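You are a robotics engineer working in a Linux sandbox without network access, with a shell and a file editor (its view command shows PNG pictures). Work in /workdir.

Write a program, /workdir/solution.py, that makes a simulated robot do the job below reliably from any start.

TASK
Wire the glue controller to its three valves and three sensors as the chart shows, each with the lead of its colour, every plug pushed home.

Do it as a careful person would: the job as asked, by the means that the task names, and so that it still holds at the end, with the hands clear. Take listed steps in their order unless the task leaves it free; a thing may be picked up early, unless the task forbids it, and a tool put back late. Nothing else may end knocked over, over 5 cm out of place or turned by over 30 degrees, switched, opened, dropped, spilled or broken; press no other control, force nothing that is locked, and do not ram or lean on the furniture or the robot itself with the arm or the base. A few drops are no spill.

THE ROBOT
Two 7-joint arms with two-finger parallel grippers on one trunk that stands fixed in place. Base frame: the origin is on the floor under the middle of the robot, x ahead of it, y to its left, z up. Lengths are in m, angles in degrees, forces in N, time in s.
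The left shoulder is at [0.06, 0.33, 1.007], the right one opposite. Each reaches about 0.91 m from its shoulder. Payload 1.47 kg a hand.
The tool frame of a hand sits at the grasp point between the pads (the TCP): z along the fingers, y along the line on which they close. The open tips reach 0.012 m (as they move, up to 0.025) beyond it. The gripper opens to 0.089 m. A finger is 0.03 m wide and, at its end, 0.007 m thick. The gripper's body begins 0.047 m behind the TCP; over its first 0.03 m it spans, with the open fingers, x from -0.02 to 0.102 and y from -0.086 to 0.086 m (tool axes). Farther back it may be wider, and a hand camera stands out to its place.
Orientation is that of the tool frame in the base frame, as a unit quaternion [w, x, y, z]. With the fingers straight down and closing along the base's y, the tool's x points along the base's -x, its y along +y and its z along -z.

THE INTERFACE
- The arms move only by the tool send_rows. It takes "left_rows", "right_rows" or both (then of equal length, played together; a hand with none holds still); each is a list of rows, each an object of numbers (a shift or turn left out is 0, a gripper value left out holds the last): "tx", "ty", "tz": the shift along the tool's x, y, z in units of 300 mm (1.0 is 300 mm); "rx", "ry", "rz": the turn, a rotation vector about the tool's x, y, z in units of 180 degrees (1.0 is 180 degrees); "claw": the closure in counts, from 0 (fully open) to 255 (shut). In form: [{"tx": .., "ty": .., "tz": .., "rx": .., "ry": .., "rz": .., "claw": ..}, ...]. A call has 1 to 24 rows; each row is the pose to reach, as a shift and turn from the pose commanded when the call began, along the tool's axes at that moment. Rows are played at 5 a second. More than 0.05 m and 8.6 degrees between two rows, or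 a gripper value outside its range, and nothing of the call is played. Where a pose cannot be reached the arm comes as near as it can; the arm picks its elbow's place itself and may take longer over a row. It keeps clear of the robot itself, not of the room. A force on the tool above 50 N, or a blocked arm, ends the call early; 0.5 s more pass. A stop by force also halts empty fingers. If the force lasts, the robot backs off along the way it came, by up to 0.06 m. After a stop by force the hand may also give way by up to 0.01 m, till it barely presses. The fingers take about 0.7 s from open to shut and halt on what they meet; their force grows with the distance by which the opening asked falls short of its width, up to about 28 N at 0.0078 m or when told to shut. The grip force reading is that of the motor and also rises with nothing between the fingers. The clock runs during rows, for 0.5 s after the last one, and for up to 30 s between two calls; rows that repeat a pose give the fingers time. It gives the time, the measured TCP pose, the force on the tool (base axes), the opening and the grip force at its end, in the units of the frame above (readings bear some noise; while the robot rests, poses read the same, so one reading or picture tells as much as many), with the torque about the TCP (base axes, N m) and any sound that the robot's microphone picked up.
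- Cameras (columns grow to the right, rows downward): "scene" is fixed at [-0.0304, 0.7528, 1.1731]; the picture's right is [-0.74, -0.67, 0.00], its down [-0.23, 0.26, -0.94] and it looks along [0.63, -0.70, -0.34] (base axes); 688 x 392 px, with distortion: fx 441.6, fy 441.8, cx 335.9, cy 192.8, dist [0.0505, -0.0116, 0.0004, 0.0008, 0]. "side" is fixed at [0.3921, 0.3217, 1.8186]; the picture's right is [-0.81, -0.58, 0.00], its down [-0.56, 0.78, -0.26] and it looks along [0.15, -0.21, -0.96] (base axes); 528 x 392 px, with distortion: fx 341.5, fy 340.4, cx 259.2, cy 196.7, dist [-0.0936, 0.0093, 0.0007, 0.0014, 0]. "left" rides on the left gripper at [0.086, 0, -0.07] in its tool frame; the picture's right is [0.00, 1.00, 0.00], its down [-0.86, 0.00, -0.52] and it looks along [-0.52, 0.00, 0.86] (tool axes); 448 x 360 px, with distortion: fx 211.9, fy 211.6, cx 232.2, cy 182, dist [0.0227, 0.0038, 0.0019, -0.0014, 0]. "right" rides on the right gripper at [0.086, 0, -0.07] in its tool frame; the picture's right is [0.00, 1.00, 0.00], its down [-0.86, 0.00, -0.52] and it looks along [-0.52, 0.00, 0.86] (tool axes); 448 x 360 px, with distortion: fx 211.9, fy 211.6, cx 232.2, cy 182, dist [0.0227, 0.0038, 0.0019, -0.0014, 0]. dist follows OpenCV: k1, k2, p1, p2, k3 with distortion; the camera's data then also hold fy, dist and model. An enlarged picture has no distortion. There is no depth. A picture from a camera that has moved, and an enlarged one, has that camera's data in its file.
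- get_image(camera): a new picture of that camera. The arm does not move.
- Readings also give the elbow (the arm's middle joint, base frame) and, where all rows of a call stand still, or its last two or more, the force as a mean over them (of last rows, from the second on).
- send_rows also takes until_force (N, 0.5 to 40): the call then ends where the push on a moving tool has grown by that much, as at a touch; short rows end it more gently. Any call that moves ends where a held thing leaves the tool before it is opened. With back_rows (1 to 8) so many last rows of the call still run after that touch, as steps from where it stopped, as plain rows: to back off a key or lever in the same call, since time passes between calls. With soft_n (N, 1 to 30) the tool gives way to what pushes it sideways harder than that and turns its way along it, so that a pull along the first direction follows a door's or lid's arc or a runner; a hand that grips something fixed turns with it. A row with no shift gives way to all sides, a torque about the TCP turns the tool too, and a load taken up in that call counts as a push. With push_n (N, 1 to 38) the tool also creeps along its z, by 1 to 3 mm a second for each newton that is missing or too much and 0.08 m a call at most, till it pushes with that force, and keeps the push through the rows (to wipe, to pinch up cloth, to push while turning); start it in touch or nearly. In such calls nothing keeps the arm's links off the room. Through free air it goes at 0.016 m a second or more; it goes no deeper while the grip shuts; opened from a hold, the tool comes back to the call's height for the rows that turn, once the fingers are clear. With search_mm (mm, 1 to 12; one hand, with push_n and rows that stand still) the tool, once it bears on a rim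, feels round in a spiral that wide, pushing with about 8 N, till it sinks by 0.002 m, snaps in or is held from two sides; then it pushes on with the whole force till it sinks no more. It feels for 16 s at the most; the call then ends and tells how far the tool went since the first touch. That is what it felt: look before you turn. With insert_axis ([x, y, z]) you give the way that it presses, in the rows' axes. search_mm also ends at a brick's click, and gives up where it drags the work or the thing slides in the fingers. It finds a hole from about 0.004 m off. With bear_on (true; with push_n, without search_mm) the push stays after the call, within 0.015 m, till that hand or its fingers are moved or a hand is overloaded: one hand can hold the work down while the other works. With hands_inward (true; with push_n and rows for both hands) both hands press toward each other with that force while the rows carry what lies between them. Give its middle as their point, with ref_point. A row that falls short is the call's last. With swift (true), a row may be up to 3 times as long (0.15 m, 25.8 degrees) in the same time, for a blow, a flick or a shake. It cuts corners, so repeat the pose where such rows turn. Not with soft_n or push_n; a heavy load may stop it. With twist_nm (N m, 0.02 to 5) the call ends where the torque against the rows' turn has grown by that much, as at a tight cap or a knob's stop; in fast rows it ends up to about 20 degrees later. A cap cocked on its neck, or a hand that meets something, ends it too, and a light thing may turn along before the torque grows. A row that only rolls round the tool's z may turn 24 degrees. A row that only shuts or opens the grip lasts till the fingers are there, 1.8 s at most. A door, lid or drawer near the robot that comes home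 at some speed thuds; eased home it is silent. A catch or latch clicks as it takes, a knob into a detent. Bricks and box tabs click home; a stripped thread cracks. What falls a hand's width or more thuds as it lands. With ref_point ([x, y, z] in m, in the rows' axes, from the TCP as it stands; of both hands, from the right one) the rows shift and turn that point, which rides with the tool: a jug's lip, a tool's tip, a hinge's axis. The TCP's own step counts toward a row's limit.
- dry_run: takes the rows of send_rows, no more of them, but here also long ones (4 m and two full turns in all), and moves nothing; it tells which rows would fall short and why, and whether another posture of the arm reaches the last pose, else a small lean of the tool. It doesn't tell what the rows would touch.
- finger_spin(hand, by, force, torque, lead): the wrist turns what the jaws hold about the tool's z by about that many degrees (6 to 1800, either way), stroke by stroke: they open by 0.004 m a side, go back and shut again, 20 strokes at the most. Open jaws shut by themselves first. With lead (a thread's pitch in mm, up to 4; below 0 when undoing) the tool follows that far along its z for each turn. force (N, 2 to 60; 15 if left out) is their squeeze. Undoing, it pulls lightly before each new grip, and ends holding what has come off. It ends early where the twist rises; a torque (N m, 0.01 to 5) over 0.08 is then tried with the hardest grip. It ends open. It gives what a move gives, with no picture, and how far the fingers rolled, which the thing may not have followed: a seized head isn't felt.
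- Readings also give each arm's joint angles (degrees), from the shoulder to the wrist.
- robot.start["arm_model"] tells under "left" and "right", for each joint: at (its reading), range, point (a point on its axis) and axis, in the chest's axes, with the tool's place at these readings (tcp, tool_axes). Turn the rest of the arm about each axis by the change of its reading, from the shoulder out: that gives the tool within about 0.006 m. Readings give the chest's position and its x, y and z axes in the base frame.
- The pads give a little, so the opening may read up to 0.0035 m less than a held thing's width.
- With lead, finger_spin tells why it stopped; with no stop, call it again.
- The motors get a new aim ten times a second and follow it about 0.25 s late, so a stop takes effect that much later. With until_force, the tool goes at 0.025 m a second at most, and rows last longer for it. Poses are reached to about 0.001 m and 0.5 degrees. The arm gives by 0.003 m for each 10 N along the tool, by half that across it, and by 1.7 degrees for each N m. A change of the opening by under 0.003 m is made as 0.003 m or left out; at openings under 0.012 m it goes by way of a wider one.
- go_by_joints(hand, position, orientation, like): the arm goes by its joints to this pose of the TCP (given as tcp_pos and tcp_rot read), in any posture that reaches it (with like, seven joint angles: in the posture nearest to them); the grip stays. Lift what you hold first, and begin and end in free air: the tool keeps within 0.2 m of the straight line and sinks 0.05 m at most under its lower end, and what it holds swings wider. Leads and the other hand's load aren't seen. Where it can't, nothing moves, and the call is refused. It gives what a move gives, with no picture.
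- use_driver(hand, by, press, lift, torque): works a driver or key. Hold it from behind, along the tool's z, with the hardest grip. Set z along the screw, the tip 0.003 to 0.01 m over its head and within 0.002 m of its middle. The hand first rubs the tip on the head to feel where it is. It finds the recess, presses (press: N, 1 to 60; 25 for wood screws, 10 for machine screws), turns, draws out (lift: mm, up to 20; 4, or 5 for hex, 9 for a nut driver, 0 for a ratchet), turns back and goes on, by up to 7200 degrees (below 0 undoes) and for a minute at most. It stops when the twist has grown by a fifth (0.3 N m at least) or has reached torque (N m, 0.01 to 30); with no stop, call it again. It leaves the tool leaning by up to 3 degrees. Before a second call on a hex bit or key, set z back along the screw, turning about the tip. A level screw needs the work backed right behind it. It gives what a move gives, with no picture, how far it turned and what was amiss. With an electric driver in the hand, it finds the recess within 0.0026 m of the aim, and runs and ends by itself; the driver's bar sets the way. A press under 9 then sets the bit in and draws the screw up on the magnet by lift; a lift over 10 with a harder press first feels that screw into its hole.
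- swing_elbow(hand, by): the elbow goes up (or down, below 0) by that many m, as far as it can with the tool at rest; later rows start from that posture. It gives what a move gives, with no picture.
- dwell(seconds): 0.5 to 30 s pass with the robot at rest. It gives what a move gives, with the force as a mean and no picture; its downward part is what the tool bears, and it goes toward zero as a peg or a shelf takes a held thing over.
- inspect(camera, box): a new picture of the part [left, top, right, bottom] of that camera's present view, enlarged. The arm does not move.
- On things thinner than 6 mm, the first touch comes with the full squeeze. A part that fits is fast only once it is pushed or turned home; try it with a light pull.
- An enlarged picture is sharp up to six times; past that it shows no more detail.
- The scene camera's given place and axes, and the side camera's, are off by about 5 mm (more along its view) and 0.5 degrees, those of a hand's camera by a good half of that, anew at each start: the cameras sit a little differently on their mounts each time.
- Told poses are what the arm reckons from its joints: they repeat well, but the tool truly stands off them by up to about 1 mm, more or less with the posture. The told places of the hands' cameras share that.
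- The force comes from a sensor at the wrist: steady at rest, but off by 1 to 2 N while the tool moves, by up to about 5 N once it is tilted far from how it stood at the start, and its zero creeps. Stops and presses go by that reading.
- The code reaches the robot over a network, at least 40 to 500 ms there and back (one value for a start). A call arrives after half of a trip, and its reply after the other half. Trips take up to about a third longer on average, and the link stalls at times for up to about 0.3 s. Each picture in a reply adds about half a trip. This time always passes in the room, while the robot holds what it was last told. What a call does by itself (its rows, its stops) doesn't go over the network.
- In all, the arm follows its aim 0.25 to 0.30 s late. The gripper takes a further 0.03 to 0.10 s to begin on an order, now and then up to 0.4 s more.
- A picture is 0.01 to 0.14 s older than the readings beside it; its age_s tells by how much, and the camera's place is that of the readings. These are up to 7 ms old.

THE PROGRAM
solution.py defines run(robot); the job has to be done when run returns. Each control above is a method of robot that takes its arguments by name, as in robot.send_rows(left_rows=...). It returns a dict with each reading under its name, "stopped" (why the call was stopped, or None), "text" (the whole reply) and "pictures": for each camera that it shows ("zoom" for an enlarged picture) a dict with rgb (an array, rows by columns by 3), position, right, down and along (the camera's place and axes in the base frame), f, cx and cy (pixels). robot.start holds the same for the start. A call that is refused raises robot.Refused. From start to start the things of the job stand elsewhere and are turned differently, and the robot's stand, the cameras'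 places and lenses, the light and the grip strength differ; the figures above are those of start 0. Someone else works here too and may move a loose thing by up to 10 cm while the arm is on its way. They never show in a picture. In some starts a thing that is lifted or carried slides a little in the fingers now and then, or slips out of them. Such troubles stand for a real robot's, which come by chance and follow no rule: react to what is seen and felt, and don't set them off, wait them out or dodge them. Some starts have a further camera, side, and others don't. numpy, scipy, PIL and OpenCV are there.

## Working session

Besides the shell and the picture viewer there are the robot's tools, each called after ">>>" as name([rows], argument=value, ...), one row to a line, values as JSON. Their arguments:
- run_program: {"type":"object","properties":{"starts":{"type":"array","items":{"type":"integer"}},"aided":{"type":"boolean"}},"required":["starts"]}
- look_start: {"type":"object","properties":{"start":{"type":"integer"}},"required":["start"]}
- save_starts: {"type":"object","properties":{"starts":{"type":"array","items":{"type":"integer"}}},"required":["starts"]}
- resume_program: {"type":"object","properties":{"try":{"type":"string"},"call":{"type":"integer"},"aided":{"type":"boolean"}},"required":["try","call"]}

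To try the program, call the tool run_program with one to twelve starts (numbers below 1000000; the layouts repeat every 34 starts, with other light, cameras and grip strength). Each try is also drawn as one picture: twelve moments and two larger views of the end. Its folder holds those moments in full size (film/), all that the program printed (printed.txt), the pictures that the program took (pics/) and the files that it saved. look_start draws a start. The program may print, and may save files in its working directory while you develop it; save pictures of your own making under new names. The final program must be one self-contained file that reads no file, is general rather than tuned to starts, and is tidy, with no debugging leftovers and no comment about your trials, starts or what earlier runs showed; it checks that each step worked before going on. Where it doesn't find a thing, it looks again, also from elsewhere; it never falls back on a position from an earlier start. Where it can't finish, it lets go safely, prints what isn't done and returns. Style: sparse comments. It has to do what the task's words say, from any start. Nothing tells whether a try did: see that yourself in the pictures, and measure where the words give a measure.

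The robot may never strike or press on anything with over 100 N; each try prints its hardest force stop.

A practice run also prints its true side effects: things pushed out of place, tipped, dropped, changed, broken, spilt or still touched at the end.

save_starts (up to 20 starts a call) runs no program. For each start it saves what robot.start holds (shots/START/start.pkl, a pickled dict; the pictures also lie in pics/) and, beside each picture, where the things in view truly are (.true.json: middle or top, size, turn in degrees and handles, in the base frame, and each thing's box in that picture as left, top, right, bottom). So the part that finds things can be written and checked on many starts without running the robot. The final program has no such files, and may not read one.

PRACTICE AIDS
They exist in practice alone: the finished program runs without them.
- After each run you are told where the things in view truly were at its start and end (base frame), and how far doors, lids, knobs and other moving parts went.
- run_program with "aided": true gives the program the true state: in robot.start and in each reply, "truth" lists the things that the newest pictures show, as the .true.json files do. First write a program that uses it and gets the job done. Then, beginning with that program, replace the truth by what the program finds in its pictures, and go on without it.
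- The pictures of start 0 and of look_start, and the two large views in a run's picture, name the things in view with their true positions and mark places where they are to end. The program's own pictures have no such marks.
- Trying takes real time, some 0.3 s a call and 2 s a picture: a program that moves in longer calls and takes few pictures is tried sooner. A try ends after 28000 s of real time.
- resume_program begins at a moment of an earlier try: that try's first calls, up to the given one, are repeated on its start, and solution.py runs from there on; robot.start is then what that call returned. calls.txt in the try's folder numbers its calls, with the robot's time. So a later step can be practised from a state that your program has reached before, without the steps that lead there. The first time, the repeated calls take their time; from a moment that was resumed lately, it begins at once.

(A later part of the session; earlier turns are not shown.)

```bash
cd /workdir; ls; wc -l src/*; cat dev/build.sh; cat src/a_head.py src/d_arms.py
```

```text
__pycache__
dev
old
pics
runs
shots
solution.py
src
start0
tools_truth.py
  121 src/a_head.py
  109 src/b_rig.py
  203 src/c_plugs.py
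  147 src/d_arms.py
  304 src/e_plan.py
  376 src/f_job.py
 1260 total
#!/bin/bash
cd /workdir
if [ "$1" = final ]; then cat src/[a-z]_*.py | grep -v '#DBG' > solution.py
else cat src/[a-z]_*.py dev/dbg.py $1 > solution.py; fi
python3 -m py_compile solution.py
"""Wires the glue controller to its valves and sensors.

Poses are [x, y, z, heading, pitch, roll]: heading is the way a held plug points, pitch leans the hand
back over the cable, roll turns it about the plug.
"""
from dataclasses import dataclass, replace
from itertools import islice, permutations, product

import cv2
import numpy as np
from scipy.optimize import least_squares
from scipy.spatial.transform import Rotation

CHART = {'red': ('port 1', 'valve A'), 'yellow': ('port 2', 'valve B'), 'blue': ('port 3', 'valve C'),
         'green': ('port 4', 'encoder'), 'white': ('port 5', 'photo eye'), 'black': ('port 6', 'pressure')}
# Rough place of each socket along the rig (left is positive); the true ones are measured.
PATTERN = {'valve A': .370, 'valve B': .290, 'valve C': .210, 'port 1': .105, 'port 2': .063, 'port 3': .021,
           'port 4': -.021, 'port 5': -.063, 'port 6': -.105, 'photo eye': -.210, 'encoder': -.290, 'pressure': -.370}
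SIDE = {'left': 1, 'right': -1}
OTHER = {'left': 'right', 'right': 'left'}
UP = np.array([0., 0., 1.])
SOCKET_HEIGHT = .052
TABLE_OUT, TABLE_ALONG = .28, .6
PITCH = 30.
CABLE = .41


def wrap(angle):
    return (angle + 180) % 360 - 180


def direction(heading, tilt=0.):
    a, b = np.radians(heading), np.radians(tilt)
    return np.stack(np.broadcast_arrays(np.cos(a) * np.cos(b), np.sin(a) * np.cos(b), np.sin(b)), -1)


def bearing(vector):
    return np.degrees(np.arctan2(vector[..., 1], vector[..., 0]))


def span(vector):
    return np.linalg.norm(vector[..., :2], axis=-1)


def excess(x, limit):
    return np.maximum(x - limit, 0)


def posed(position, *angles):
    return np.stack(np.broadcast_arrays(*np.moveaxis(position, -1, 0), *angles), -1).astype(float)


def shifted(pose, shift):
    return np.concatenate([pose[..., :3] + shift, pose[..., 3:]], -1)


def between(goals, step, turn):
    """Poses that lead from the first goal through the others, no further apart than a step and a turn."""
    poses = []
    for start, d in zip(goals, np.diff(goals, axis=0)):
        n = int(np.ceil(max(1, np.linalg.norm(d[:3]) / step, np.hypot(d[3], np.abs(d[4:]).sum()) / turn)))
        poses += [start + d * k / n for k in range(1, n + 1)]
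    return poses


def frame(heading, pitch, roll):
    """The tool's axes, as columns."""
    heading, pitch, roll = np.broadcast_arrays(heading, np.radians(pitch), roll)
    ahead, right, up = direction(heading), -direction(heading + 90, roll), direction(heading + 90, roll + 90)
    cos, sin = np.cos(pitch)[..., None], np.sin(pitch)[..., None]
    return np.stack([cos * ahead + sin * up, right, sin * ahead - cos * up], -1)


def unit(v):
    return v / np.linalg.norm(v, axis=-1, keepdims=True)


def crossing(lines):
    """The point nearest to some lines, each given by two of its points."""
    across = [np.eye(3) - np.outer(unit(b - a), unit(b - a)) for a, b in lines]
    return np.linalg.lstsq(sum(across), sum(m @ a for m, (a, _) in zip(across, lines)), rcond=None)[0]


class View:
    """A picture with its camera; mount is the camera's true shift and turn from its told place."""

    def __init__(self, picture, hand):
        self.hand = hand
        self.rgb = np.asarray(picture['rgb'], np.float32)
        self.gray = self.rgb.mean(2)
        u, _, vt = np.linalg.svd(np.array([picture['right'], picture['down'], picture['along']], float))
        self.told = np.array(picture['position'], float), u @ vt
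        self.focal = np.array([picture['f'], picture.get('fy', picture['f'])])
        self.centre = np.array([picture['cx'], picture['cy']])
        self.dist = np.array(picture.get('dist', np.zeros(5)), float)
        self.remount(np.zeros(6))

    def remount(self, mount):
        position, axes = self.told
        self.position = position + axes.T @ mount[:3]
        self.axes = Rotation.from_rotvec(mount[3:]).as_matrix() @ axes
        return self

    def project(self, points):
        q = (points - self.position) @ self.axes.T
        n = q[..., :2] / np.maximum(q[..., 2:], 1e-4)
        if self.dist.any():
            k1, k2, p1, p2, k3 = self.dist
            x, y = n[..., 0], n[..., 1]
            r2 = np.minimum(x * x + y * y, 4)
            gain = 1 + r2 * (k1 + r2 * (k2 + r2 * k3))
            n = np.stack([x * gain + 2 * p1 * x * y + p2 * (r2 + 2 * x * x),
                          y * gain + p1 * (r2 + 2 * y * y) + 2 * p2 * x * y], -1)
        return n * self.focal + self.centre

    def sample(self, image, points):
        """Values of an image at a 2-D array of points; NaN outside the picture."""
        uv = self.project(points).astype(np.float32)
        return cv2.remap(image, uv[..., 0], uv[..., 1], cv2.INTER_LINEAR, borderValue=(np.nan,) * 4)


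def room(pose, opening, solid):
    """The distance from the hand at a pose to the nearest of some points."""
    half = opening / 2
    boxes = np.array([[-.015, .015, half + .007, -.005, .025], [-.015, .015, half + .015, -.02, .012],
                      [-.012, .012, half / 2 + .04, -.035, -.025], [-.012, .012, half / 2 + .056, -.065, -.04],
                      [-.03, .03, .05, -.15, -.047], [.06, .105, .018, -.1, -.066], [-.055, 0, .015, -.12, -.085],
                      [-.06, .06, .06, -.3, -.15]])
    x, y, z = ((solid - pose[:3]) @ frame(*pose[3:])).T[:, :, None]
    gaps = (np.maximum(boxes[:, 0] - x, x - boxes[:, 1]), np.abs(y) - boxes[:, 2], np.maximum(boxes[:, 3] - z, z - boxes[:, 4]))
    return float(np.sqrt(sum(np.maximum(gap, 0) ** 2 for gap in gaps).min()))


class Arms:
    """Straight moves between poses, and pictures from the hands."""

    def __init__(self, robot):
        self.robot, self.reply = robot, robot.start
        self.heard = ''
        self.mounts = {hand: np.zeros(6) for hand in SIDE}
        self.shoulders = {hand: np.array([.06, .33 * side, 0]) + robot.start['chest position'] for hand, side in SIDE.items()}
        self.aim = {hand: self.measured(hand, -180 * side) for hand, side in SIDE.items()}
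        self.cameras = {hand: (View(robot.start['pictures'][hand], hand), self.aim[hand]) for hand in SIDE}

    def measured(self, hand, near=None):
        w, x, y, z = self.reply[hand + '_tcp_rot']
        axes = Rotation.from_quat([x, y, z, w]).as_matrix() * [1, -1, -1]
        heading, roll, pitch = Rotation.from_matrix(axes).as_euler('ZXY', degrees=True)
        near = self.aim[hand][3] if near is None else near
        return np.r_[self.reply[hand + '_tcp_pos'], near + wrap(heading - near), -pitch, roll]

    def width(self, hand):
        return self.reply[hand + '_grip_width']

    def force(self, hand):
        return np.array(self.reply[hand + '_force'])

    def spare_reach(self, hand, pose):
        wrist = pose[..., :3] - .247 * frame(*pose[..., 3:].T)[..., 2] - self.shoulders[hand]
        return .635 - np.hypot(span(wrist) - .076, wrist[..., 2])

    def can_follow(self, goals):
        paths = {hand: self.path(hand, goal, .3, 60.) for hand, goal in goals.items()}
        count = max(map(len, paths.values()))
        rows = {hand + '_rows': self.rows(hand, path + path[-1:] * (count - len(path))) for hand, path in paths.items()}
        try:
            text = self.robot.dry_run(**rows)['text']
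        except self.robot.Refused as error:
            dbg('refused', error)  #DBG
            return False
        if 'short' in text: dbg('dry', text)  #DBG
        return 'short' not in text

    def arrived(self, hand, goal, slack=1):
        off = self.measured(hand) - goal
        return np.linalg.norm(off[:3]) < .005 * slack and np.abs(off[3:]).max() < 2.5 * slack

    def rows(self, hand, poses, opening=None):
        start = self.aim[hand]
        axes, rows = frame(*start[3:]), []
        for pose in poses:
            turn = Rotation.from_matrix(axes.T @ frame(*pose[3:])).as_rotvec(degrees=True)
            values = np.r_[axes.T @ (pose[:3] - start[:3]) / .3, turn / 180]
            rows.append(dict(zip(('tx', 'ty', 'tz', 'rx', 'ry', 'rz'), values.tolist())))
            if opening is not None:
                rows[-1]['claw'] = int(np.clip(round(255 * (1 - opening / .0888)), 0, 255))
        return rows

    def path(self, hand, goals, step, turn):
        return between(np.vstack([self.aim[hand], goals]), step, turn)

    def move(self, goals, opening=None, step=.04, turn=8., hold=0, pressing=False, **options):
        """Takes each hand through its goal poses; gives why it was stopped, or None."""
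        paths = {hand: self.path(hand, goal, step, turn) for hand, goal in goals.items()}
        count = max(map(len, paths.values())) + hold
        paths = {hand: path + path[-1:] * (count - len(path)) for hand, path in paths.items()}
        for k in range(0, count, 24):
            rows = {hand + '_rows': self.rows(hand, path[k:k + 24], opening) for hand, path in paths.items()}
            self.reply = self.robot.send_rows(**rows, **options)
            self.heard += str(self.reply.get('heard') or '')
            dbg_move(self, paths, k)  #DBG
            for hand, path in paths.items():
                played = path[k:k + 24]
                self.aim[hand], reached = played[-1], self.measured(hand, played[len(played) // 2][3])
                if self.reply['stopped'] or not pressing and not self.arrived(hand, played[-1], 2):
                    self.aim[hand] = reached
                elif not pressing and np.linalg.norm((reached - played[-1])[:3]) > .002:
                    self.aim[hand] = np.r_[reached[:3], played[-1][3:]]
            if self.reply['stopped']:
                return self.reply['stopped']
        return None

    def pull(self, hand, goals, limit):
        """Follows the goals, but turns back where something holds the hand back; true if it got there."""
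        zero, last = self.force(hand), self.aim[hand]
        path, done = [last] + self.path(hand, goals, .03, 7.), 0
        while self.move({hand: path[min(done + 1, len(path) - 1):]}, until_force=limit):
            if self.width(hand) < .002:
                return False
            here = self.aim[hand]
            done += np.linalg.norm((path[done:] - here) * np.repeat([1, .002], 3), axis=1).argmin()
            dbg('   tug', (self.force(hand) - zero).round(1), (here - last)[:3].round(3), done, len(path))  #DBG
            if np.linalg.norm(self.force(hand) - zero) > .8 * limit or np.linalg.norm((here - last)[:3]) < .015:
                self.move({hand: [here] + path[1:done][::-1]})
                return False
            last = here
        return True

    def glide(self, hand, goal):
        """A move that starts and ends softly, so that a hanging lead does not swing."""
        start, count = self.aim[hand], len(self.path(hand, goal, .018, 3.8))
        t = np.linspace(0, 2 * np.pi, max(count, 19) + 1)[1:, None]
        return self.move({hand: start + (goal - start) * (t - np.sin(t)) / (2 * np.pi)})

    def settle(self, hand, goal):
        self.move({hand: goal}, step=.015)
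        self.aim[hand] = np.r_[self.measured(hand)[:3], self.aim[hand][3:]]

    def unwind(self, hand, posture):
        """Brings the arm back to a posture, with the tool where it is."""
        if np.abs(np.subtract(self.reply[hand + '_joint angles'], posture)).max() < 30:
            return
        x, y, z, w = Rotation.from_matrix(frame(*self.aim[hand][3:])).as_quat().tolist()
        try:
            self.reply = self.robot.go_by_joints(hand=hand, position=self.aim[hand][:3].tolist(), orientation=[w, x, y, z],
                                                 like=list(posture))
        except self.robot.Refused as error:
            dbg('unwind refused', error)  #DBG
            return
        dbg('   unwound', hand, self.reply[hand + '_joint angles'], self.measured(hand) - self.aim[hand], self.reply['stopped'])  #DBG
        if not self.arrived(hand, self.aim[hand]):
            self.aim[hand] = self.measured(hand)

    def look(self, hand, box=None):
        reply = self.robot.get_image(camera=hand) if box is None else self.robot.inspect(camera=hand, box=box)
        return View(reply['pictures'][hand if box is None else 'zoom'], hand).remount(self.mounts[hand])

    def look_at(self, hand, points, least=75):
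        """An enlarged picture of the part of the hand's view that holds some points."""
        pose, (camera, start) = self.measured(hand), self.cameras[hand]
        as_at_start = (np.asarray(points) - pose[:3]) @ frame(*pose[3:]) @ frame(*start[3:]).T + start[:3]
        uv = camera.remount(self.mounts[hand]).project(as_at_start)
        size = np.array(camera.gray.shape[::-1])
        half = size / size[0] * min(size[0], max(least, *(np.ptp(uv, axis=0) * size[0] / size))) / 2
        middle = np.clip((uv.min(0) + uv.max(0)) / 2, half, size - half)
        return self.look(hand, np.r_[middle - half, middle + half].round().astype(int).tolist())
```

```bash
cd /workdir; cat src/f_job.py
```

```text
POSTURE = (20, -35, 0, 142, 0, 52, 20)
VIEWPOINTS = ((.245, .26), (.21, .19), (.27, .33))
SEARCH = [(0, 0)] + [(r * np.sin(a), r * np.cos(a)) for r, n in ((.0022, 6),) for a in np.arange(n) * 2 * np.pi / n]


class Job:
    def __init__(self, robot):
        self.arms = Arms(robot)
        self.rig = self.plan = self.rig_views = self.held = None
        self.tints, self.seats = {}, {}

    def find_rig(self):
        arms = self.arms
        views = [camera for camera, _ in arms.cameras.values()]
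        for x, y, z in ((.44, -.03, 1.), (.5, .08, 1.04), (.4, -.12, 1.08)):
            arms.move({hand: np.array([x, y + .25 * side, z, 0, 45, 0]) for hand, side in SIDE.items()})
            views += [arms.look(hand, box) for hand in SIDE for box in ([0, 0, 250, 200], [198, 0, 448, 200])]
            rig = find_rig(views)
            if rig is None:
                continue
            for out, along, heading, roll in ((.17, .16, 0, -30), (.17, .33, 0, 30), (.16, .27, -70, 0)):
                arms.move({hand: rig.pose(out, side * along, .17, side * heading, PITCH, side * roll) for hand, side in SIDE.items()})
                views += [arms.look(hand) for hand in SIDE]
            mounts, seen = calibrate(rig, views)
            if len(seen) >= 10:
                self.rig, self.plan, self.rig_views, arms.mounts = rig, Planner(arms, rig), views, mounts
                return True
        return False

    def feel_table(self):
        """Touches a bare spot with each hand, and sets the rig's height and the cameras by it."""
        arms, rig, clutter = self.arms, self.rig, self.plan.clutter
        heights, space = [], np.min(list(clutter.space.values()), 0)
        for hand, side in SIDE.items():
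            out, along = np.mgrid[.1:.22:.005, .12:.42:.005].reshape(2, -1)
            spots = rig.at(out, side * along, .0075)
            spot = spots[np.argmax(np.minimum(clutter.read(space, spots), 30) - 20 * np.abs(along - .25))]
            resting = Grip(shift=13).pose(posed(spot, rig.yaw, 0))
            arms.move({hand: shifted(resting, .012 * UP)}, opening=.02)
            if arms.move({hand: shifted(resting, -.014 * UP)}, step=.002, until_force=4):
                heights.append(arms.measured(hand)[2] - resting[2] + rig.table + .0015)
            dbg('touch', hand, np.array(heights), rig.table, arms.force(hand))  #DBG
            arms.move({hand: shifted(resting, .1 * UP)})
        if heights:
            arms.mounts, _ = calibrate(rig, self.rig_views, np.mean(heights))
        dbg('rig', rig.origin, rig.yaw, arms.mounts['left'] * 1e3, arms.mounts['right'] * 1e3)  #DBG

    def survey(self, viewpoint=0):
        """Looks over the table with both hands, for the loose plugs and the cables."""
        arms, rig, plan = self.arms, self.rig, self.plan
        out, along = VIEWPOINTS[viewpoint % len(VIEWPOINTS)]
        arms.move({hand: rig.pose(out, side * along, .3, 0, 22) for hand, side in SIDE.items()}, opening=.0888)
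        views = []
        for hand in SIDE:
            arms.unwind(hand, POSTURE)
        for hand in SIDE:
            tiles = [arms.look(hand, box) for box in ([0, 0, 268, 215], [180, 0, 448, 215])]
            self.tints[hand] = table_tint(tiles, rig)
            views += [classify(tile, self.tints[hand], rig.table) for tile in tiles]
        for socket in list(plan.filled):
            if any(locate_socket(view, rig.socket(socket), rig.yaw, .005) is not None for view in views):
                dbg('EMPTY', socket)  #DBG
                plan.filled.remove(socket)
        plan.clutter, plan.solid, plan.plugs = Clutter(views, rig), rig.solid(plan.filled), {}
        for colour in filter(plan.free_sockets, CHART):
            loose, found = len(plan.free_sockets(colour)), []
            for lift, least in ((0, .6), (.025, .6), (0, .45))[:3 - viewpoint % 2]:
                if len(found) < loose:
                    found += [f for view in views for f in find_plugs(view, colour, rig, lift, least)]
                    found = [f for f in distinct(found) if not self.is_seated(colour, f[1])]
            plan.plugs[colour] = [pose for _, pose in found[:loose]]
        dbg_survey(self, views)  #DBG

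    def is_seated(self, colour, plug):
        out, along, _ = self.rig.local(plug[:3])
        sockets = self.plan.filled & set(PATTERN if colour in ('black', 'white') else CHART[colour])
        near = any(abs(along - self.rig.along[socket]) < .05 for socket in sockets)
        return near and out < .03 and abs(wrap(plug[3] - self.rig.yaw)) < 25

    def hover(self, step, spot, sideways=0.):
        hand, other = step.hand, OTHER[step.hand]
        self.arms.move({hand: self.plan.above(spot, sideways), other: self.plan.parking(other)}, opening=.029)
        return classify(self.arms.look(hand, [107, 2, 357, 202]), self.tints[hand], self.rig.table)

    def measure_plug(self, step):
        """Measures the plug from two places above it; gives the last view and its pose, or no pose if it is gone."""
        rig, plug, sightings = self.rig, step.spot, []
        outward = (self.arms.shoulders[step.hand] - plug[:3]) @ direction(plug[3] + 90)
        for sideways in (.06 * np.sign(outward), 0):
            view, found = self.hover(step, plug, sideways), []
            for lift in (0, .02, .04):
                found = found or [p for _, p in distinct(find_plugs(view, step.colour, rig, lift))
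                                  if span(p - plug) < .03 and abs(wrap(p[3] - plug[3])) < 30]
            if not found:
                dbg('not found at hover', sideways)  #DBG
                return view, []
            seen = min(found, key=lambda p: span(p - plug))
            plug = posed(seen[:3], plug[3] + wrap(seen[3] - plug[3]), 0)
            sightings.append((view, seen[:3]))
        free = posed(crossing([(view.position, point) for view, point in sightings]), plug[3], 0)
        for gap, spread in ((2., [.001, .001, .002, 2, 8]), (.9, [.0005, .0005, .001, 1, 3])):
            scores = [plug_score(view, step.colour, gap) for view, _ in sightings]
            score, free = climb(lambda poses: sum(s(poses) for s in scores) / 2, free, spread)
        dbg_plug(self, 'hover %.2f' % score, step.colour, free)  #DBG
        height = free[2] - rig.table
        if score < .5 or not -.008 < height < .07:
            return view, []
        if height < .0135 and abs(free[4]) < 5.5:
            ray = free[:3] - view.position
            free = posed(free[:3] + ray * (.0075 - height) / ray[2], free[3], 0)
        free[2] = max(free[2], rig.table + .0075)
        return view, [free]

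    def examine(self, step):
        """Looks at the spot from close by, and settles on a grip; false if there is no good one."""
        grips = CABLE_GRIPS if step.beyond else PLUG_GRIPS
        view, spots = (self.hover(step, step.spot), []) if step.beyond else self.measure_plug(step)
        out, along, _ = self.rig.local(step.spot[:3])
        clutter = Clutter([view], self.rig, ((out - .08, out + .08), (along - .08, along + .08)), 0)
        if step.beyond:
            for spot in clutter.cables(step.colour, 5):
                turn = wrap(2 * (spot[3] - step.spot[3])) / 2
                if span(spot - step.spot) < .025 and abs(turn) < 35:
                    spots.append(posed(spot[:3], step.spot[3] + turn, 0))
        choices = [(*self.plan.choose_grip(step.hand, step.colour, spot, grips, clutter, True), spot) for spot in spots]
        cost, grip, spot = min(choices, key=lambda c: c[0] + 20 * span(c[2] - step.spot), default=(np.inf, None, None))
        dbg_grip(self, step, view, cost, grip, spot)  #DBG
        if grip is None:
            self.plan.missed_grips.append((step.grip, step.spot))
            return False
        if cost > step.allowance:
            self.plan.crowded.append((cost, step.spot))
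            return False
        step.spot, step.grip = spot, grip
        step.alone = not step.beyond and self.plan.crowding(step.colour, spot, grip, clutter, True) < .5
        return True

    def pick(self, step):
        arms, hand, grip = self.arms, step.hand, step.grip
        pose, start = grip.pose(step.spot), grip.pose(step.spot, .06)
        while not self.plan.is_clear(start, .003, .03) and start[2] < self.rig.table + .2:
            start[2] += .01
        stopped = arms.move({hand: [start, grip.pose(step.spot, .022)]}, opening=grip.opening * 1e-3, step=.025)
        stopped = stopped or arms.move({hand: pose}, step=.005, until_force=5)
        off = arms.measured(hand) - pose
        if off[2] < .0055 - grip.lift * 5e-4 and span(off) < .004:
            arms.move({hand: shifted(arms.aim[hand], .0007 * bool(stopped) * UP)}, opening=0)
            dbg('closed', arms.width(hand), 'short', off[2], bool(stopped))  #DBG
            if grip.widths[0] < arms.width(hand) < (DIAGONAL if step.alone else grip.widths[1]):
                centre = [.013 - grip.shift * 1e-3, 0, -.0232 - grip.lift * 1e-3 - max(off[2], 0)]
                self.held = frame(0, PITCH, 0).T @ np.array([centre, [1, 0, 0]]).T
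                return True
        dbg('pick failed', off, stopped)  #DBG
        self.plan.missed_grips.append((grip, step.spot))
        self.let_go(hand, grip.opening * 1e-3, start)
        return False

    def let_go(self, hand, opening, leave):
        self.arms.move({hand: self.arms.aim[hand]}, opening=max(opening, self.arms.width(hand) + .004))
        self.arms.move({hand: leave}, step=.025)

    def holds(self, hand):
        return self.arms.width(hand) > .002

    def carry(self, step):
        """Lifts a lead clear of the others and lays it out anew on the way to the goal; false if it caught or slipped."""
        arms, plan, hand = self.arms, self.plan, step.hand
        up, across, down = plan.route(step)
        plan.crowded = []
        if not arms.pull(hand, up, min(6 + 4 * plan.snags[step.colour], 26)):
            if self.holds(hand):
                dbg('SNAG', arms.force(hand))  #DBG
                plan.snags[step.colour] += 1
                plan.missed_grips.append((step.grip, step.spot))
            return False
        dbg_hang(self, step, 'risen', across)  #DBG
        if across is not None and (arms.glide(hand, across) or arms.move({hand: down}, step=.022)):
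            return False
        return self.holds(hand)

    def set_down(self, hand, opening):
        arms, rig = self.arms, self.rig
        x, y, z, heading, _, _ = arms.aim[hand]
        low = np.array([x, y, rig.table + .031, heading, PITCH, 0])
        while not self.plan.is_clear(low, .005):
            low = shifted(low, -.01 * direction(rig.yaw))
        arms.move({hand: [np.r_[low[:2], z, low[3:]], low]}, step=.02, until_force=4)
        self.let_go(hand, opening, shifted(low, .09 * UP))

    def put_back(self, step):
        """Lays down a plug that would not go in."""
        step.socket, step.spot = None, self.held_plug(step.hand)
        self.plan.aim_goal(step)
        self.carry(step)

    def held_plug(self, hand):
        pose = self.arms.measured(hand)
        centre, axis = (frame(*pose[3:]) @ self.held).T
        return posed(pose[:3] + centre, bearing(axis), np.degrees(np.arcsin(axis[2])))

    def sight(self, step, doubt):
        """Measures the held plug and its socket with both cameras; gives the socket's place, or None.
        doubt is by how many degrees the plug may have tipped in the fingers."""
        arms, rig, hand = self.arms, self.rig, step.hand
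        expected, socket = self.held_plug(hand), rig.socket(step.socket)
        corners = np.array(list(product((-.016, .016), repeat=3)))
        points = np.r_[socket + corners * [.3, 1, 1], expected[:3] + .02 * direction(*expected[3:]) + corners]
        own, side = views = [classify(arms.look_at(h, points), self.tints[h], rig.table) for h in (hand, OTHER[hand])]
        seen = [locate_socket(view, socket, rig.yaw, .007, .75) for view in views]
        if seen[0] is not None:
            ray = seen[0] - own.position
            socket = own.position + ray * (socket[2] - own.position[2]) / ray[2]
        if seen[1] is not None:
            ray, off = unit(seen[1] - side.position), socket - side.position
            side.position = side.position + off - ray * (off @ ray)
        plug = expected
        for gap, spread, count in ((1.8, [.004, .0007, .003, 0, 6], 400), (.8, [.001, .0004, .001, 0, 3], 150),
                                   (.3, [.0003, .0002, .0003, 0, 1.5], 150)):
            scores = [nose_score(view, plug, gap) for view in views]
            _, plug = climb(lambda poses: sum(s(poses) for s in scores), plug, spread, 12, count)
        fits = [float(s(plug[None])[0]) for s in scores]
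        dbg_sight(self, step, views, plug, expected, socket, seen, fits)  #DBG
        if min(fits) < .12:
            return None
        tipped = plug[4] - expected[4]
        axis = direction(plug[3], plug[4] - tipped * np.exp(-(tipped / 6) ** 2) * 4 / (4 + doubt ** 2))
        centre, pose = plug[:3] + .022 * (direction(*plug[3:]) - axis), arms.measured(hand)
        self.held = frame(*pose[3:]).T @ np.array([centre - pose[:3], axis]).T
        return socket

    def aligned(self, nose, roll, dip=1.):
        """The hand's pose that puts the middle of the held plug's nose at a point, dipping by a few degrees."""
        centre, axis = self.held.T
        pitch = np.degrees(np.arctan2(axis[2], axis[0])) - dip
        return posed(nose - frame(self.rig.yaw, pitch, roll) @ (centre + .022 * axis), self.rig.yaw, pitch, roll)

    def giving(self, force, most):
        """A short shift that gives way to side forces, and goes on toward a push of 23 N."""
        ahead = direction(self.rig.yaw)
        push = -force @ ahead
        return .0003 * (force + push * ahead) + ahead * np.clip((23 - push) * .0004, 0, most)

    def push(self, hand, socket, roll):
        """Pushes the held plug in by short steps; tells how it ended."""
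        arms, ahead = self.arms, direction(self.rig.yaw)
        near = self.aligned(socket - .009 * ahead, roll)
        arms.settle(hand, near)
        arms.heard, zero, nose = '', arms.force(hand), socket - .001 * ahead
        dips = [1., 4., -2., 7.]
        for _ in range(20):
            arms.move({hand: self.aligned(nose, roll, dips[0])}, step=.003, turn=1.5, hold=1, pressing=True)
            force, plug = arms.force(hand) - zero, self.held_plug(hand)
            push, depth = -force @ ahead, (plug[:3] + .027 * direction(*plug[3:]) - socket) @ ahead
            dbg('   push %.1f mm' % (depth * 1e3), force.round(1), dips[0], arms.heard)  #DBG
            if 'snap' in arms.heard:
                arms.move({hand: shifted(arms.aim[hand], .0003 * force)}, pressing=True)
                return 'home'
            jammed = push > 20.5 or depth > .0125
            if push > 12 and depth < .003 or jammed and len(dips) == 1:
                break
            nose, dips = nose + self.giving(force, 0 if jammed else .002), dips[int(jammed):]
        arms.move({hand: shifted(arms.aim[hand], (near - arms.aim[hand])[:3] @ ahead * ahead)}, step=.004, pressing=True)
        return 'rim' if depth < .003 else 'stuck'

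    def off_seat(self, seat):
        return shifted(seat, .05 * UP - .025 * direction(self.rig.yaw))

    def press_home(self, socket):
        """Takes a seated plug as it was left, and pushes it once more."""
        arms, (hand, seat) = self.arms, self.seats[socket]
        other, above = OTHER[hand], shifted(self.off_seat(seat), .04 * UP)
        arms.move({hand: above, other: self.plan.parking(other)}, opening=.026)
        arms.move({hand: shifted(seat, (self.off_seat(seat) - seat)[:3] * .6)}, step=.02)
        arms.move({hand: seat}, step=.008, until_force=6)
        zero, arms.heard = arms.force(hand), ''
        if arms.arrived(hand, seat):
            arms.move({hand: seat}, opening=0)
            for _ in range(9):
                force = arms.force(hand) - zero
                dbg('   press', socket, force.round(1), arms.width(hand), ((arms.measured(hand) - seat)[:3] * 1e3).round(1), arms.heard)  #DBG
                if -force @ direction(self.rig.yaw) > 18.5 or arms.width(hand) < .012:
                    break
                arms.move({hand: shifted(arms.aim[hand], self.giving(force, .003))}, step=.003, hold=1, pressing=True)
            arms.move({hand: shifted(arms.aim[hand], .00035 * force)}, step=.004, pressing=True)
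        self.let_go(hand, .026, [self.off_seat(seat), above])

    def plug_in(self, step):
        arms, rig, plan, hand = self.arms, self.rig, self.plan, step.hand
        roll, side = plan.socket_roll(hand, step.socket), -SIDE[hand]
        standoff = plan.socket_pose(step.socket, STANDOFF, roll)
        arms.move({OTHER[hand]: rig.pose(.16, rig.along[step.socket] + side * .29, .15, 0, PITCH, -side * 30)})
        for doubt in (1, 3, 3):
            arms.move({hand: standoff}, step=.015)
            socket = self.sight(step, doubt) if self.holds(hand) and arms.arrived(hand, standoff, 3) else None
            if socket is None:
                return False
            home = self.aligned(socket + .005 * direction(rig.yaw), roll)
            if abs(home[4] - PITCH) > 13 or room(home, .016, rig.solid(())) < .001:
                dbg('held askew', home, room(home, .016, rig.solid(())))  #DBG
                return False
            for across, up in SEARCH if doubt > 1 else SEARCH[:1]:
                ended = self.push(hand, socket + across * direction(rig.yaw + 90) + up * UP, roll)
                dbg('PUSH', step.socket, ended)  #DBG
                if ended != 'rim' or not self.holds(hand):
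                    break
            if ended == 'home':
                plan.filled.add(step.socket)
                self.seats[step.socket] = hand, arms.measured(hand)
                self.let_go(hand, .025, self.off_seat(arms.aim[hand]))
                return True
        arms.move({hand: standoff}, step=.015)
        return False

    def do(self, step):
        """Does a step; true if a plug went home."""
        plan, hand = self.plan, step.hand
        dbg_step(self, step)  #DBG
        if not self.examine(step) or not self.pick(step):
            return False
        if step.grip.rough and step.socket:
            step.socket = None
            plan.aim_goal(step)
        if self.carry(step) and step.socket:
            if self.plug_in(step):
                return True
            plan.missed_sockets.append((hand, step.socket))
            if self.holds(hand):
                self.put_back(step)
        if self.holds(hand):
            plan.used_places.append((step.colour, self.arms.aim[hand][:3]))
            self.set_down(hand, step.grip.opening * 1e-3)
        return False

    def wire(self):
        self.survey()
        self.feel_table()
        plan, fruitless, pressed = self.plan, 0, False
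        for _ in range(64):
            self.survey(fruitless // 2)
            if fruitless > 20 or pressed and not self.unplugged():
                return
            pressed = not self.unplugged()
            if pressed:
                for socket in PATTERN:
                    self.press_home(socket)
                continue
            step = next(filter(plan.can_do, plan.steps()[:25]), None)
            plan.stalled = step is None
            done = step and self.do(step)
            fruitless = 0 if done else fruitless + 1
            if step:
                plan.idle_steps[step.colour] = 0 if done else plan.idle_steps[step.colour] + 1

    def unplugged(self):
        return [socket for socket in PATTERN if socket not in self.plan.filled]

    def release(self):
        """Lays down what a hand still holds."""
        for hand in SIDE:
            if self.holds(hand) and self.arms.width(hand) < DIAGONAL:
                self.set_down(hand, .025)


def run(robot):
    job = Job(robot)
    if not job.find_rig():
        print('Nothing is wired: the sockets were not found.')
        return
    try:
        job.wire()
    except robot.Refused as refusal:
        print('The robot refused a call:', refusal)
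        job.release()
    print('Not plugged: ' + ', '.join(job.unplugged()) if job.unplugged() else 'All twelve plugs are home.')
```

```bash
cd /workdir; cat src/e_plan.py
```

```text
@dataclass(frozen=True)
class Grip:
    """A way to take a plug: shifted along it and raised (mm), rolled, with the jaws so far open (mm).
    A rough grip is good for moving a lead, not for plugging it in; widths are those of a right hold."""
    cost: float = 0.
    shift: int = 0
    lift: float = 0.
    roll: float = 0.
    opening: int = 29
    rough: bool = False
    widths: tuple = (.0135, .0168)

    def pose(self, plug, back=0.):
        tilt = np.clip(plug[..., 4], -20, 20) * (self.roll == 0)
        offset = frame(plug[..., 3], tilt, self.roll) @ [self.shift * 1e-3 - .013, 0, -.0232 - self.lift * 1e-3 - back]
        return posed(plug[..., :3] + offset, plug[..., 3], PITCH + tilt, self.roll)


PLUG_GRIPS = (
    [Grip(), Grip(.3, opening=22), Grip(.5, 3, opening=22), Grip(.5, -3, opening=22), Grip(1., lift=3.8, opening=24)]
    + [Grip(1.5, shift, lift, 0, 22, True, (.011, .0175)) for shift, lift in ((10, 0), (10, 3.8), (20, 0), (-10, 0))]
    + [Grip(2., 0, lift, side * roll, 22, True, (.011, .0185)) for roll, lift in ((15, 4.4), (26, 7.2)) for side in (1, -1)])
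CABLE_GRIPS = [Grip(1.8, 13, -.5, 0, 16, True, (.002, .005)), Grip(2.1, 13, -.5, 0, 12, True, (.002, .005))]
DIAGONAL = .0216
STANDOFF = .055
HANG = .46


@dataclass
class Step:
    """Take a lead at spot (a plug, or its cable so far from one), let its other plug touch down at landing
    if that is loose too, and end at goal: before a socket, or on the table.
    A backward grip on a cable has the nearer plug behind the hand; alone tells that nothing lies by the fingers."""
    cost: float
    hand: str
    colour: str
    spot: np.ndarray
    grip: Grip
    beyond: float = 0.
    allowance: float = 0.
    socket: str = None
    goal: np.ndarray = None
    landing: np.ndarray = None
    backward: bool = False
    alone: bool = False


class Planner:
    """Chooses the next step from what lies on the table."""

    def __init__(self, arms, rig):
        self.arms, self.rig = arms, rig
        self.filled = set()
        self.plugs, self.clutter, self.solid = {}, None, None
        self.missed_grips, self.missed_sockets, self.used_places, self.crowded = [], [], [], []
        self.stalled = False
        self.idle_steps, self.snags = dict.fromkeys(CHART, 0), dict.fromkeys(CHART, 0)

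    def free_sockets(self, colour):
        return [socket for socket in CHART[colour] if socket not in self.filled]

    def anchor(self, colour):
        """Where the cable of a half plugged lead leaves its seated plug, or None."""
        seated = self.filled & set(CHART[colour])
        return self.rig.socket(seated.pop()) - .05 * direction(self.rig.yaw) if seated else None

    def socket_pose(self, socket, out, roll):
        """The hand's pose with the tip of a well held plug so far before a socket."""
        centre = self.rig.socket(socket) - (out + .027) * direction(self.rig.yaw)
        return Grip(roll=roll).pose(posed(centre, self.rig.yaw, 0))

    def socket_roll(self, hand, socket):
        """The least roll with which a hand reaches a socket, or None."""
        for roll in (0, -10 * SIDE[hand], -20 * SIDE[hand]) if 'port' in socket else (0,):
            spare = self.arms.spare_reach(hand, self.socket_pose(socket, -.02, roll))
            if self.rig.along[socket] * SIDE[hand] > -.15 and spare > 0:
                return roll
        return None

    def socket_cost(self, hand, socket):
        roll = self.socket_roll(hand, socket)
        if roll is None:
            return np.inf
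        return abs(roll) / 40 + .3 * (self.rig.along[socket] * SIDE[hand] < 0) + .8 * self.missed_sockets.count((hand, socket))

    @staticmethod
    def crowding(colour, spot, grip, clutter, close):
        """How much is in the way of the fingers; close tells that clutter was seen from right above."""
        corner, edge, cable = grip.shift - 13, grip.opening // 2 + 9, grip in CABLE_GRIPS

        def beside(others, own, rear, front):
            strip = corner + rear, corner + front
            area = clutter.area(others[colour], spot, strip, (6 if cable else 10, edge))
            return area + (close or cable) * clutter.area(own[colour], spot, strip, (6 if cable else 13, edge))

        cables = beside(clutter.thin, clutter.masks, -4, 7)
        return (min(cables / 6, 6) * (grip.lift < 3) + min(cables / 150, .5)
                + min(beside(clutter.thin, clutter.masks, -10, 22) / 200, 1)
                + min(beside(clutter.thick, clutter.bodies, -9, 20) / 8, 8)
                + min(clutter.area(clutter.thin[colour], spot, (corner - 18, corner + 20), (0, 7)) / 6, 8))

    def choose_grip(self, hand, colour, spot, grips, clutter, close=False):
        """The cheapest (cost, grip) with room for the fingers and the hand."""
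        best = np.inf, None
        for grip in grips:
            pose = grip.pose(spot)
            if grip.cost < best[0] and self.arms.spare_reach(hand, pose) > 0 and self.is_clear(pose, .003, grip.opening * 1e-3):
                cost = grip.cost + self.crowding(colour, spot, grip, clutter, close)
                cost += sum(1 + 2 * (g == grip) for g, p in self.missed_grips if span(p - spot) < .015)
                if cost < best[0]:
                    best = cost, grip
        return max([best[0]] + [cost for cost, p in self.crowded if span(p - spot) < .012 and not close]), best[1]

    def cable_spots(self, colour):
        """Places to take a cable, as (spot, length left to the nearer loose plug, whether that lies backward)."""
        clutter, anchor = self.clutter, self.anchor(colour)
        lengths, spots = clutter.run_length(colour, self.plugs[colour]), []
        for spot in clutter.cables(colour, 15):
            ends = spot[:3] + np.outer([0, .007, -.007], direction(spot[3]))
            here, ahead, behind = clutter.read(lengths, ends)
            if np.isinf(here):
                here, ahead, behind = (.25, 0, 0) if anchor is None else CABLE + .04 - span(ends - anchor)
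            heading = wrap(spot[3] + 180 * (ahead > behind))
            backward = abs(heading) > 115
            spot[3] = wrap(heading + 180 * backward)
            by_anchor = anchor is not None and span(spot[:3] - anchor) < min(here, .11)
            if .03 < here < .26 and self.rig.local(spot[:3])[0] > .02 and not by_anchor:
                spots.append((spot, here, backward))
        return spots

    def shading(self, colour, plug):
        """How much the finished lead of a colour would be in the way of a loose plug."""
        a, b = (self.rig.along[socket] for socket in CHART[colour])
        apex = .01 + np.sqrt(CABLE ** 2 - (a - b) ** 2) / 2
        outline = np.float32([[-.1, a], [.07, a], [apex, (a + b) / 2], [.07, b], [-.1, b]])
        depth = cv2.pointPolygonTest(outline, self.rig.local(plug[:3] - .012 * direction(plug[3]))[:2].tolist(), True)
        return ramp(abs(depth), .05, .025) + .25 * (depth > 0)

    def order_costs(self):
        """For each loose lead, the later trouble that comes of doing it next."""
        loose = [colour for colour in CHART if len(self.free_sockets(colour)) == 2]
        shades = {(a, b): [self.shading(a, plug) for plug in self.plugs[b]] or [0] for a in CHART for b in loose}
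        costs = dict.fromkeys(loose, np.inf)
        for order in permutations(loose) if loose else ():
            piled = [sum(np.multiply(shades[a, b], a not in order[k:]) for a in CHART) for k, b in enumerate(order)]
            costs[order[0]] = min(costs[order[0]], sum(shade.min() + .3 * shade.max() for shade in piled))
        return {colour: 3 * (cost - min(costs.values())) for colour, cost in costs.items()}

    def places(self, colour, tail=None, heading=None):
        """Poses for a loose plug, headed as given or away from its cable's tail, and the cost of each."""
        out, along = (a.ravel() for a in np.mgrid[.07:.215:.01, -.48:.49:.01])
        points, cost = self.rig.at(out, along, .0075), 12 * excess(out, .13) + 20 * excess(out, .18) + 30 * excess(.1, out)
        if tail is not None:
            heading = heading or bearing(points - tail)
            cost += 8 * excess(.22, span(points - tail)) + 60 * excess(span(points - tail), .31)
        plugs, space = posed(points, heading, 0), self.clutter.space[colour]
        free = np.min([self.clutter.read(space, points + s * direction(plugs[:, 3])) for s in (-.045, -.02, 0, .02)], 0)
        cost += excess(42, free) / 16 + excess(22, free) / 8 + excess(np.abs(plugs[:, 3]), 105) / 25
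        return plugs, cost + sum(.7 * (span(points - p) < .04) for c, p in self.used_places if c == colour)

    def taking(self, plugs, sockets):
        """What it costs to bring plugs lying at these poses to one of the sockets."""
        costs = [self.socket_cost(hand, socket) + 100 * excess(.035, self.arms.spare_reach(hand, Grip().pose(plugs)))
                 for hand, socket in product(SIDE, sockets)]
        return np.minimum(np.min(costs, 0), 2.5)

    def hanging(self, hand, points, drop):
        """Poses from which something hangs down to these points."""
        away = points - self.arms.shoulders[hand]
        pitch = np.interp(span(away), [.5, .7, .8], [PITCH, 60, 85])
        ahead = np.asarray(np.interp(pitch, [PITCH, 85], [.057, -.003]))[..., None] * direction(bearing(away))
        return posed(points + ahead + drop * UP, bearing(away), pitch, 0)

    def aim_landing(self, step, tail, sockets, behind=None):
        plugs, cost = self.places(step.colour, tail)
        spare = self.arms.spare_reach(step.hand, self.hanging(step.hand, plugs[:, :3], HANG - step.beyond + .05))
        cost += 100 * excess(.02, spare) + .5 * span(plugs[:, :3] - step.spot[:3])
        cost += 60 * excess(span(plugs[:, :3] - tail), max(.33 - 1.5 * step.beyond, .08))
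        cost += self.taking(plugs, sockets) if behind is None else np.abs(wrap(plugs[:, 3] - behind - 180)) / 50
        step.landing = plugs[cost.argmin()]
        return cost.min()

    def laying(self, step, plugs):
        """The hand's poses that bring the held end's plug down on a place, and that lay the grip down behind it."""
        trail = min(step.beyond, .12) * direction(plugs[..., 3])
        end = Grip(shift=step.grip.shift).pose(posed(plugs[..., :3] - trail, wrap(plugs[..., 3] + 180 * step.backward), 0))
        return shifted(end, trail + (step.beyond + .06) * UP), end

    def headroom(self, step, points):
        """How high over these points the hand can take a half plugged lead."""
        anchor = self.anchor(step.colour)
        return anchor[2] + np.sqrt(excess((CABLE - step.beyond - .05) ** 2, span(points[..., :3] - anchor) ** 2))

    def aim_goal(self, step):
        """Chooses where to lay down a plug that can't go to its socket yet."""
        anchor, sockets = self.anchor(step.colour), self.free_sockets(step.colour)
        headings = (-90, -60, 60, 90) if anchor is None else (None, -90, 90) if step.beyond > .1 else (None,)
        plugs, cost = map(np.concatenate, zip(*(self.places(step.colour, anchor, heading) for heading in headings)))
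        over, end = self.laying(step, plugs)
        if anchor is not None:
            cost += 60 * excess(np.maximum(span(over[:, :3] - anchor), span(end[:, :3] - anchor)), CABLE - step.beyond - .07)
            cost += 15 * excess(over[:, 2], self.headroom(step, over))
        cost += 2 * self.taking(plugs, sockets) + 100 * excess(.03, self.arms.spare_reach(step.hand, end))
        cost += .5 * span(plugs[:, :3] - step.spot[:3]) + 30 * excess(.1, self.rig.local(end[:, :3])[:, 0])
        clear = (k for k in np.argsort(cost)[::1 if anchor is not None else 6] if self.is_clear(end[k], .008))

        def with_landing(k):
            step.goal = plugs[k]
            if anchor is not None:
                return cost[k]
            return cost[k] + .5 * self.aim_landing(step, step.goal[:3] - .03 * direction(step.goal[3]), sockets, step.goal[3])

        return with_landing(min(islice(clear, 1 if anchor is not None else 10), key=with_landing))

    def holds(self, hand, colour, spots, grips):
        """The two best ways to take a lead at one of some spots."""
        holds = []
        for spot, beyond, backward in spots:
            cost, grip = self.choose_grip(hand, colour, spot, grips, self.clutter)
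            if grip:
                total = cost + 12 * beyond + excess(abs(wrap(spot[3])), 120) / 40
                holds.append(Step(total, hand, colour, spot, grip, beyond, cost + 2.5, backward=backward))
        return sorted(holds, key=lambda step: step.cost)[:2]

    def steps(self):
        """All steps worth trying, the best first."""
        steps, order_costs = [], self.order_costs()
        for colour, hand in product(self.plugs, SIDE):
            sockets = self.free_sockets(colour)
            holds = self.holds(hand, colour, [(plug, 0., False) for plug in self.plugs[colour]], PLUG_GRIPS)
            if not holds or holds[0].cost > 1.5 or self.stalled:
                holds += self.holds(hand, colour, self.cable_spots(colour), CABLE_GRIPS)
            for hold in holds:
                hold.cost += .5 * self.idle_steps[colour] + order_costs.get(colour, -8)
                hold.cost += 8 * min(self.rig.local(plug[:3])[0] for plug in self.plugs[colour] + [hold.spot])
                for socket in sockets:
                    if not hold.grip.rough and self.socket_roll(hand, socket) is not None:
                        step = replace(hold, socket=socket, cost=hold.cost + self.socket_cost(hand, socket))
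                        if len(sockets) == 2:
                            tail = self.rig.socket(socket) - .14 * direction(self.rig.yaw)
                            step.cost += .6 * self.aim_landing(step, tail, set(sockets) - {socket})
                        steps.append(step)
                hold.cost += (2.5 if len(sockets) == 1 else 1.5) + .4 * self.aim_goal(hold)
                steps.append(hold)
        return sorted(steps, key=lambda step: step.cost)

    def is_clear(self, pose, margin, opening=.02):
        return room(pose, opening, self.solid) > margin

    def above(self, spot, sideways=0.):
        """A pose from which the hand's camera looks down on a spot, clear of the fingers."""
        pose = posed(spot[:3] - .07 * direction(spot[3]) + sideways * direction(spot[3] + 90), spot[3], PITCH, 0)
        pose[2] = self.rig.table + .105
        while not self.is_clear(pose, .015, .03):
            pose[2] += .01
        return pose

    def parking(self, hand):
        return np.array([.3, .53 * SIDE[hand], self.rig.table + .33, 0, 20, 0])

    def route(self, step):
        """The poses from the grip to the goal, in three legs: while the lead may catch, while it hangs, and after."""
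        rig, hand, anchor = self.rig, step.hand, self.anchor(step.colour)
        start, back = step.grip.pose(step.spot), -direction(rig.yaw)
        lifted = shifted(start, .07 * UP + excess(.1, rig.local(start[:3])[0]) * back)
        if step.socket:
            end = self.socket_pose(step.socket, STANDOFF, self.socket_roll(hand, step.socket))
            over, down = shifted(end, .02 * back + .03 * UP), [end]
        else:
            over, end = self.laying(step, step.goal)
            down = [shifted(end, .025 * UP)]
        if anchor is not None:
            over[2] = np.clip(self.headroom(step, over), end[2] + .03, over[2])
            middle = (lifted + over) / 2
            middle[2] = np.clip(self.headroom(step, middle) - .02, middle[2], middle[2] + .5 * span(lifted - over))
            if step.beyond > .1:
                middle[:3] = anchor + .06 * back
                middle[2] = np.clip(self.headroom(step, middle), lifted[2], rig.table + step.beyond + .06)
            return [lifted, middle, over] + down, None, []
        twins = [plug[:3] for plug in self.plugs[step.colour] if span(plug - step.spot) > step.beyond + .01]
        out, along, _ = rig.local(twins[0] if twins else step.spot[:3])
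        drop, way = HANG - step.beyond, direction(step.landing[3])
        rise, across = (self.hanging(hand, point, drop + .045) for point in
                        (rig.at(np.clip(out, .1, .23), along), step.landing[:3] + .027 * way))
        toppled = shifted(across, -.06 * way - .115 * UP)
        laid = shifted(over, excess(toppled[2] - span(toppled - over), over[2]) * UP)
        return [lifted, rise], across, [shifted(across, -.055 * UP), toppled, laid, over] + down

    def can_do(self, step):
        """Asks the robot whether it can do a step, trying both ways round to a plug that points at it."""
        heading = wrap(step.spot[3])
        for turn in [heading] + [heading - 360 * np.sign(heading)] * int(abs(heading) > 130):
            step.spot = posed(step.spot[:3], turn, 0)
            up, across, down = self.route(step)
            poses = [self.above(step.spot), step.grip.pose(step.spot)] + up + [across] * (across is not None) + down
            if not all(self.is_clear(pose, .003) for pose in between(poses[2:], .03, 15.)):
                continue
            if step.socket:
                poses.append(self.socket_pose(step.socket, -.015, poses[-1][5]))
            if self.arms.can_follow({step.hand: poses, OTHER[step.hand]: self.parking(OTHER[step.hand])}):
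                return True
        return False
```

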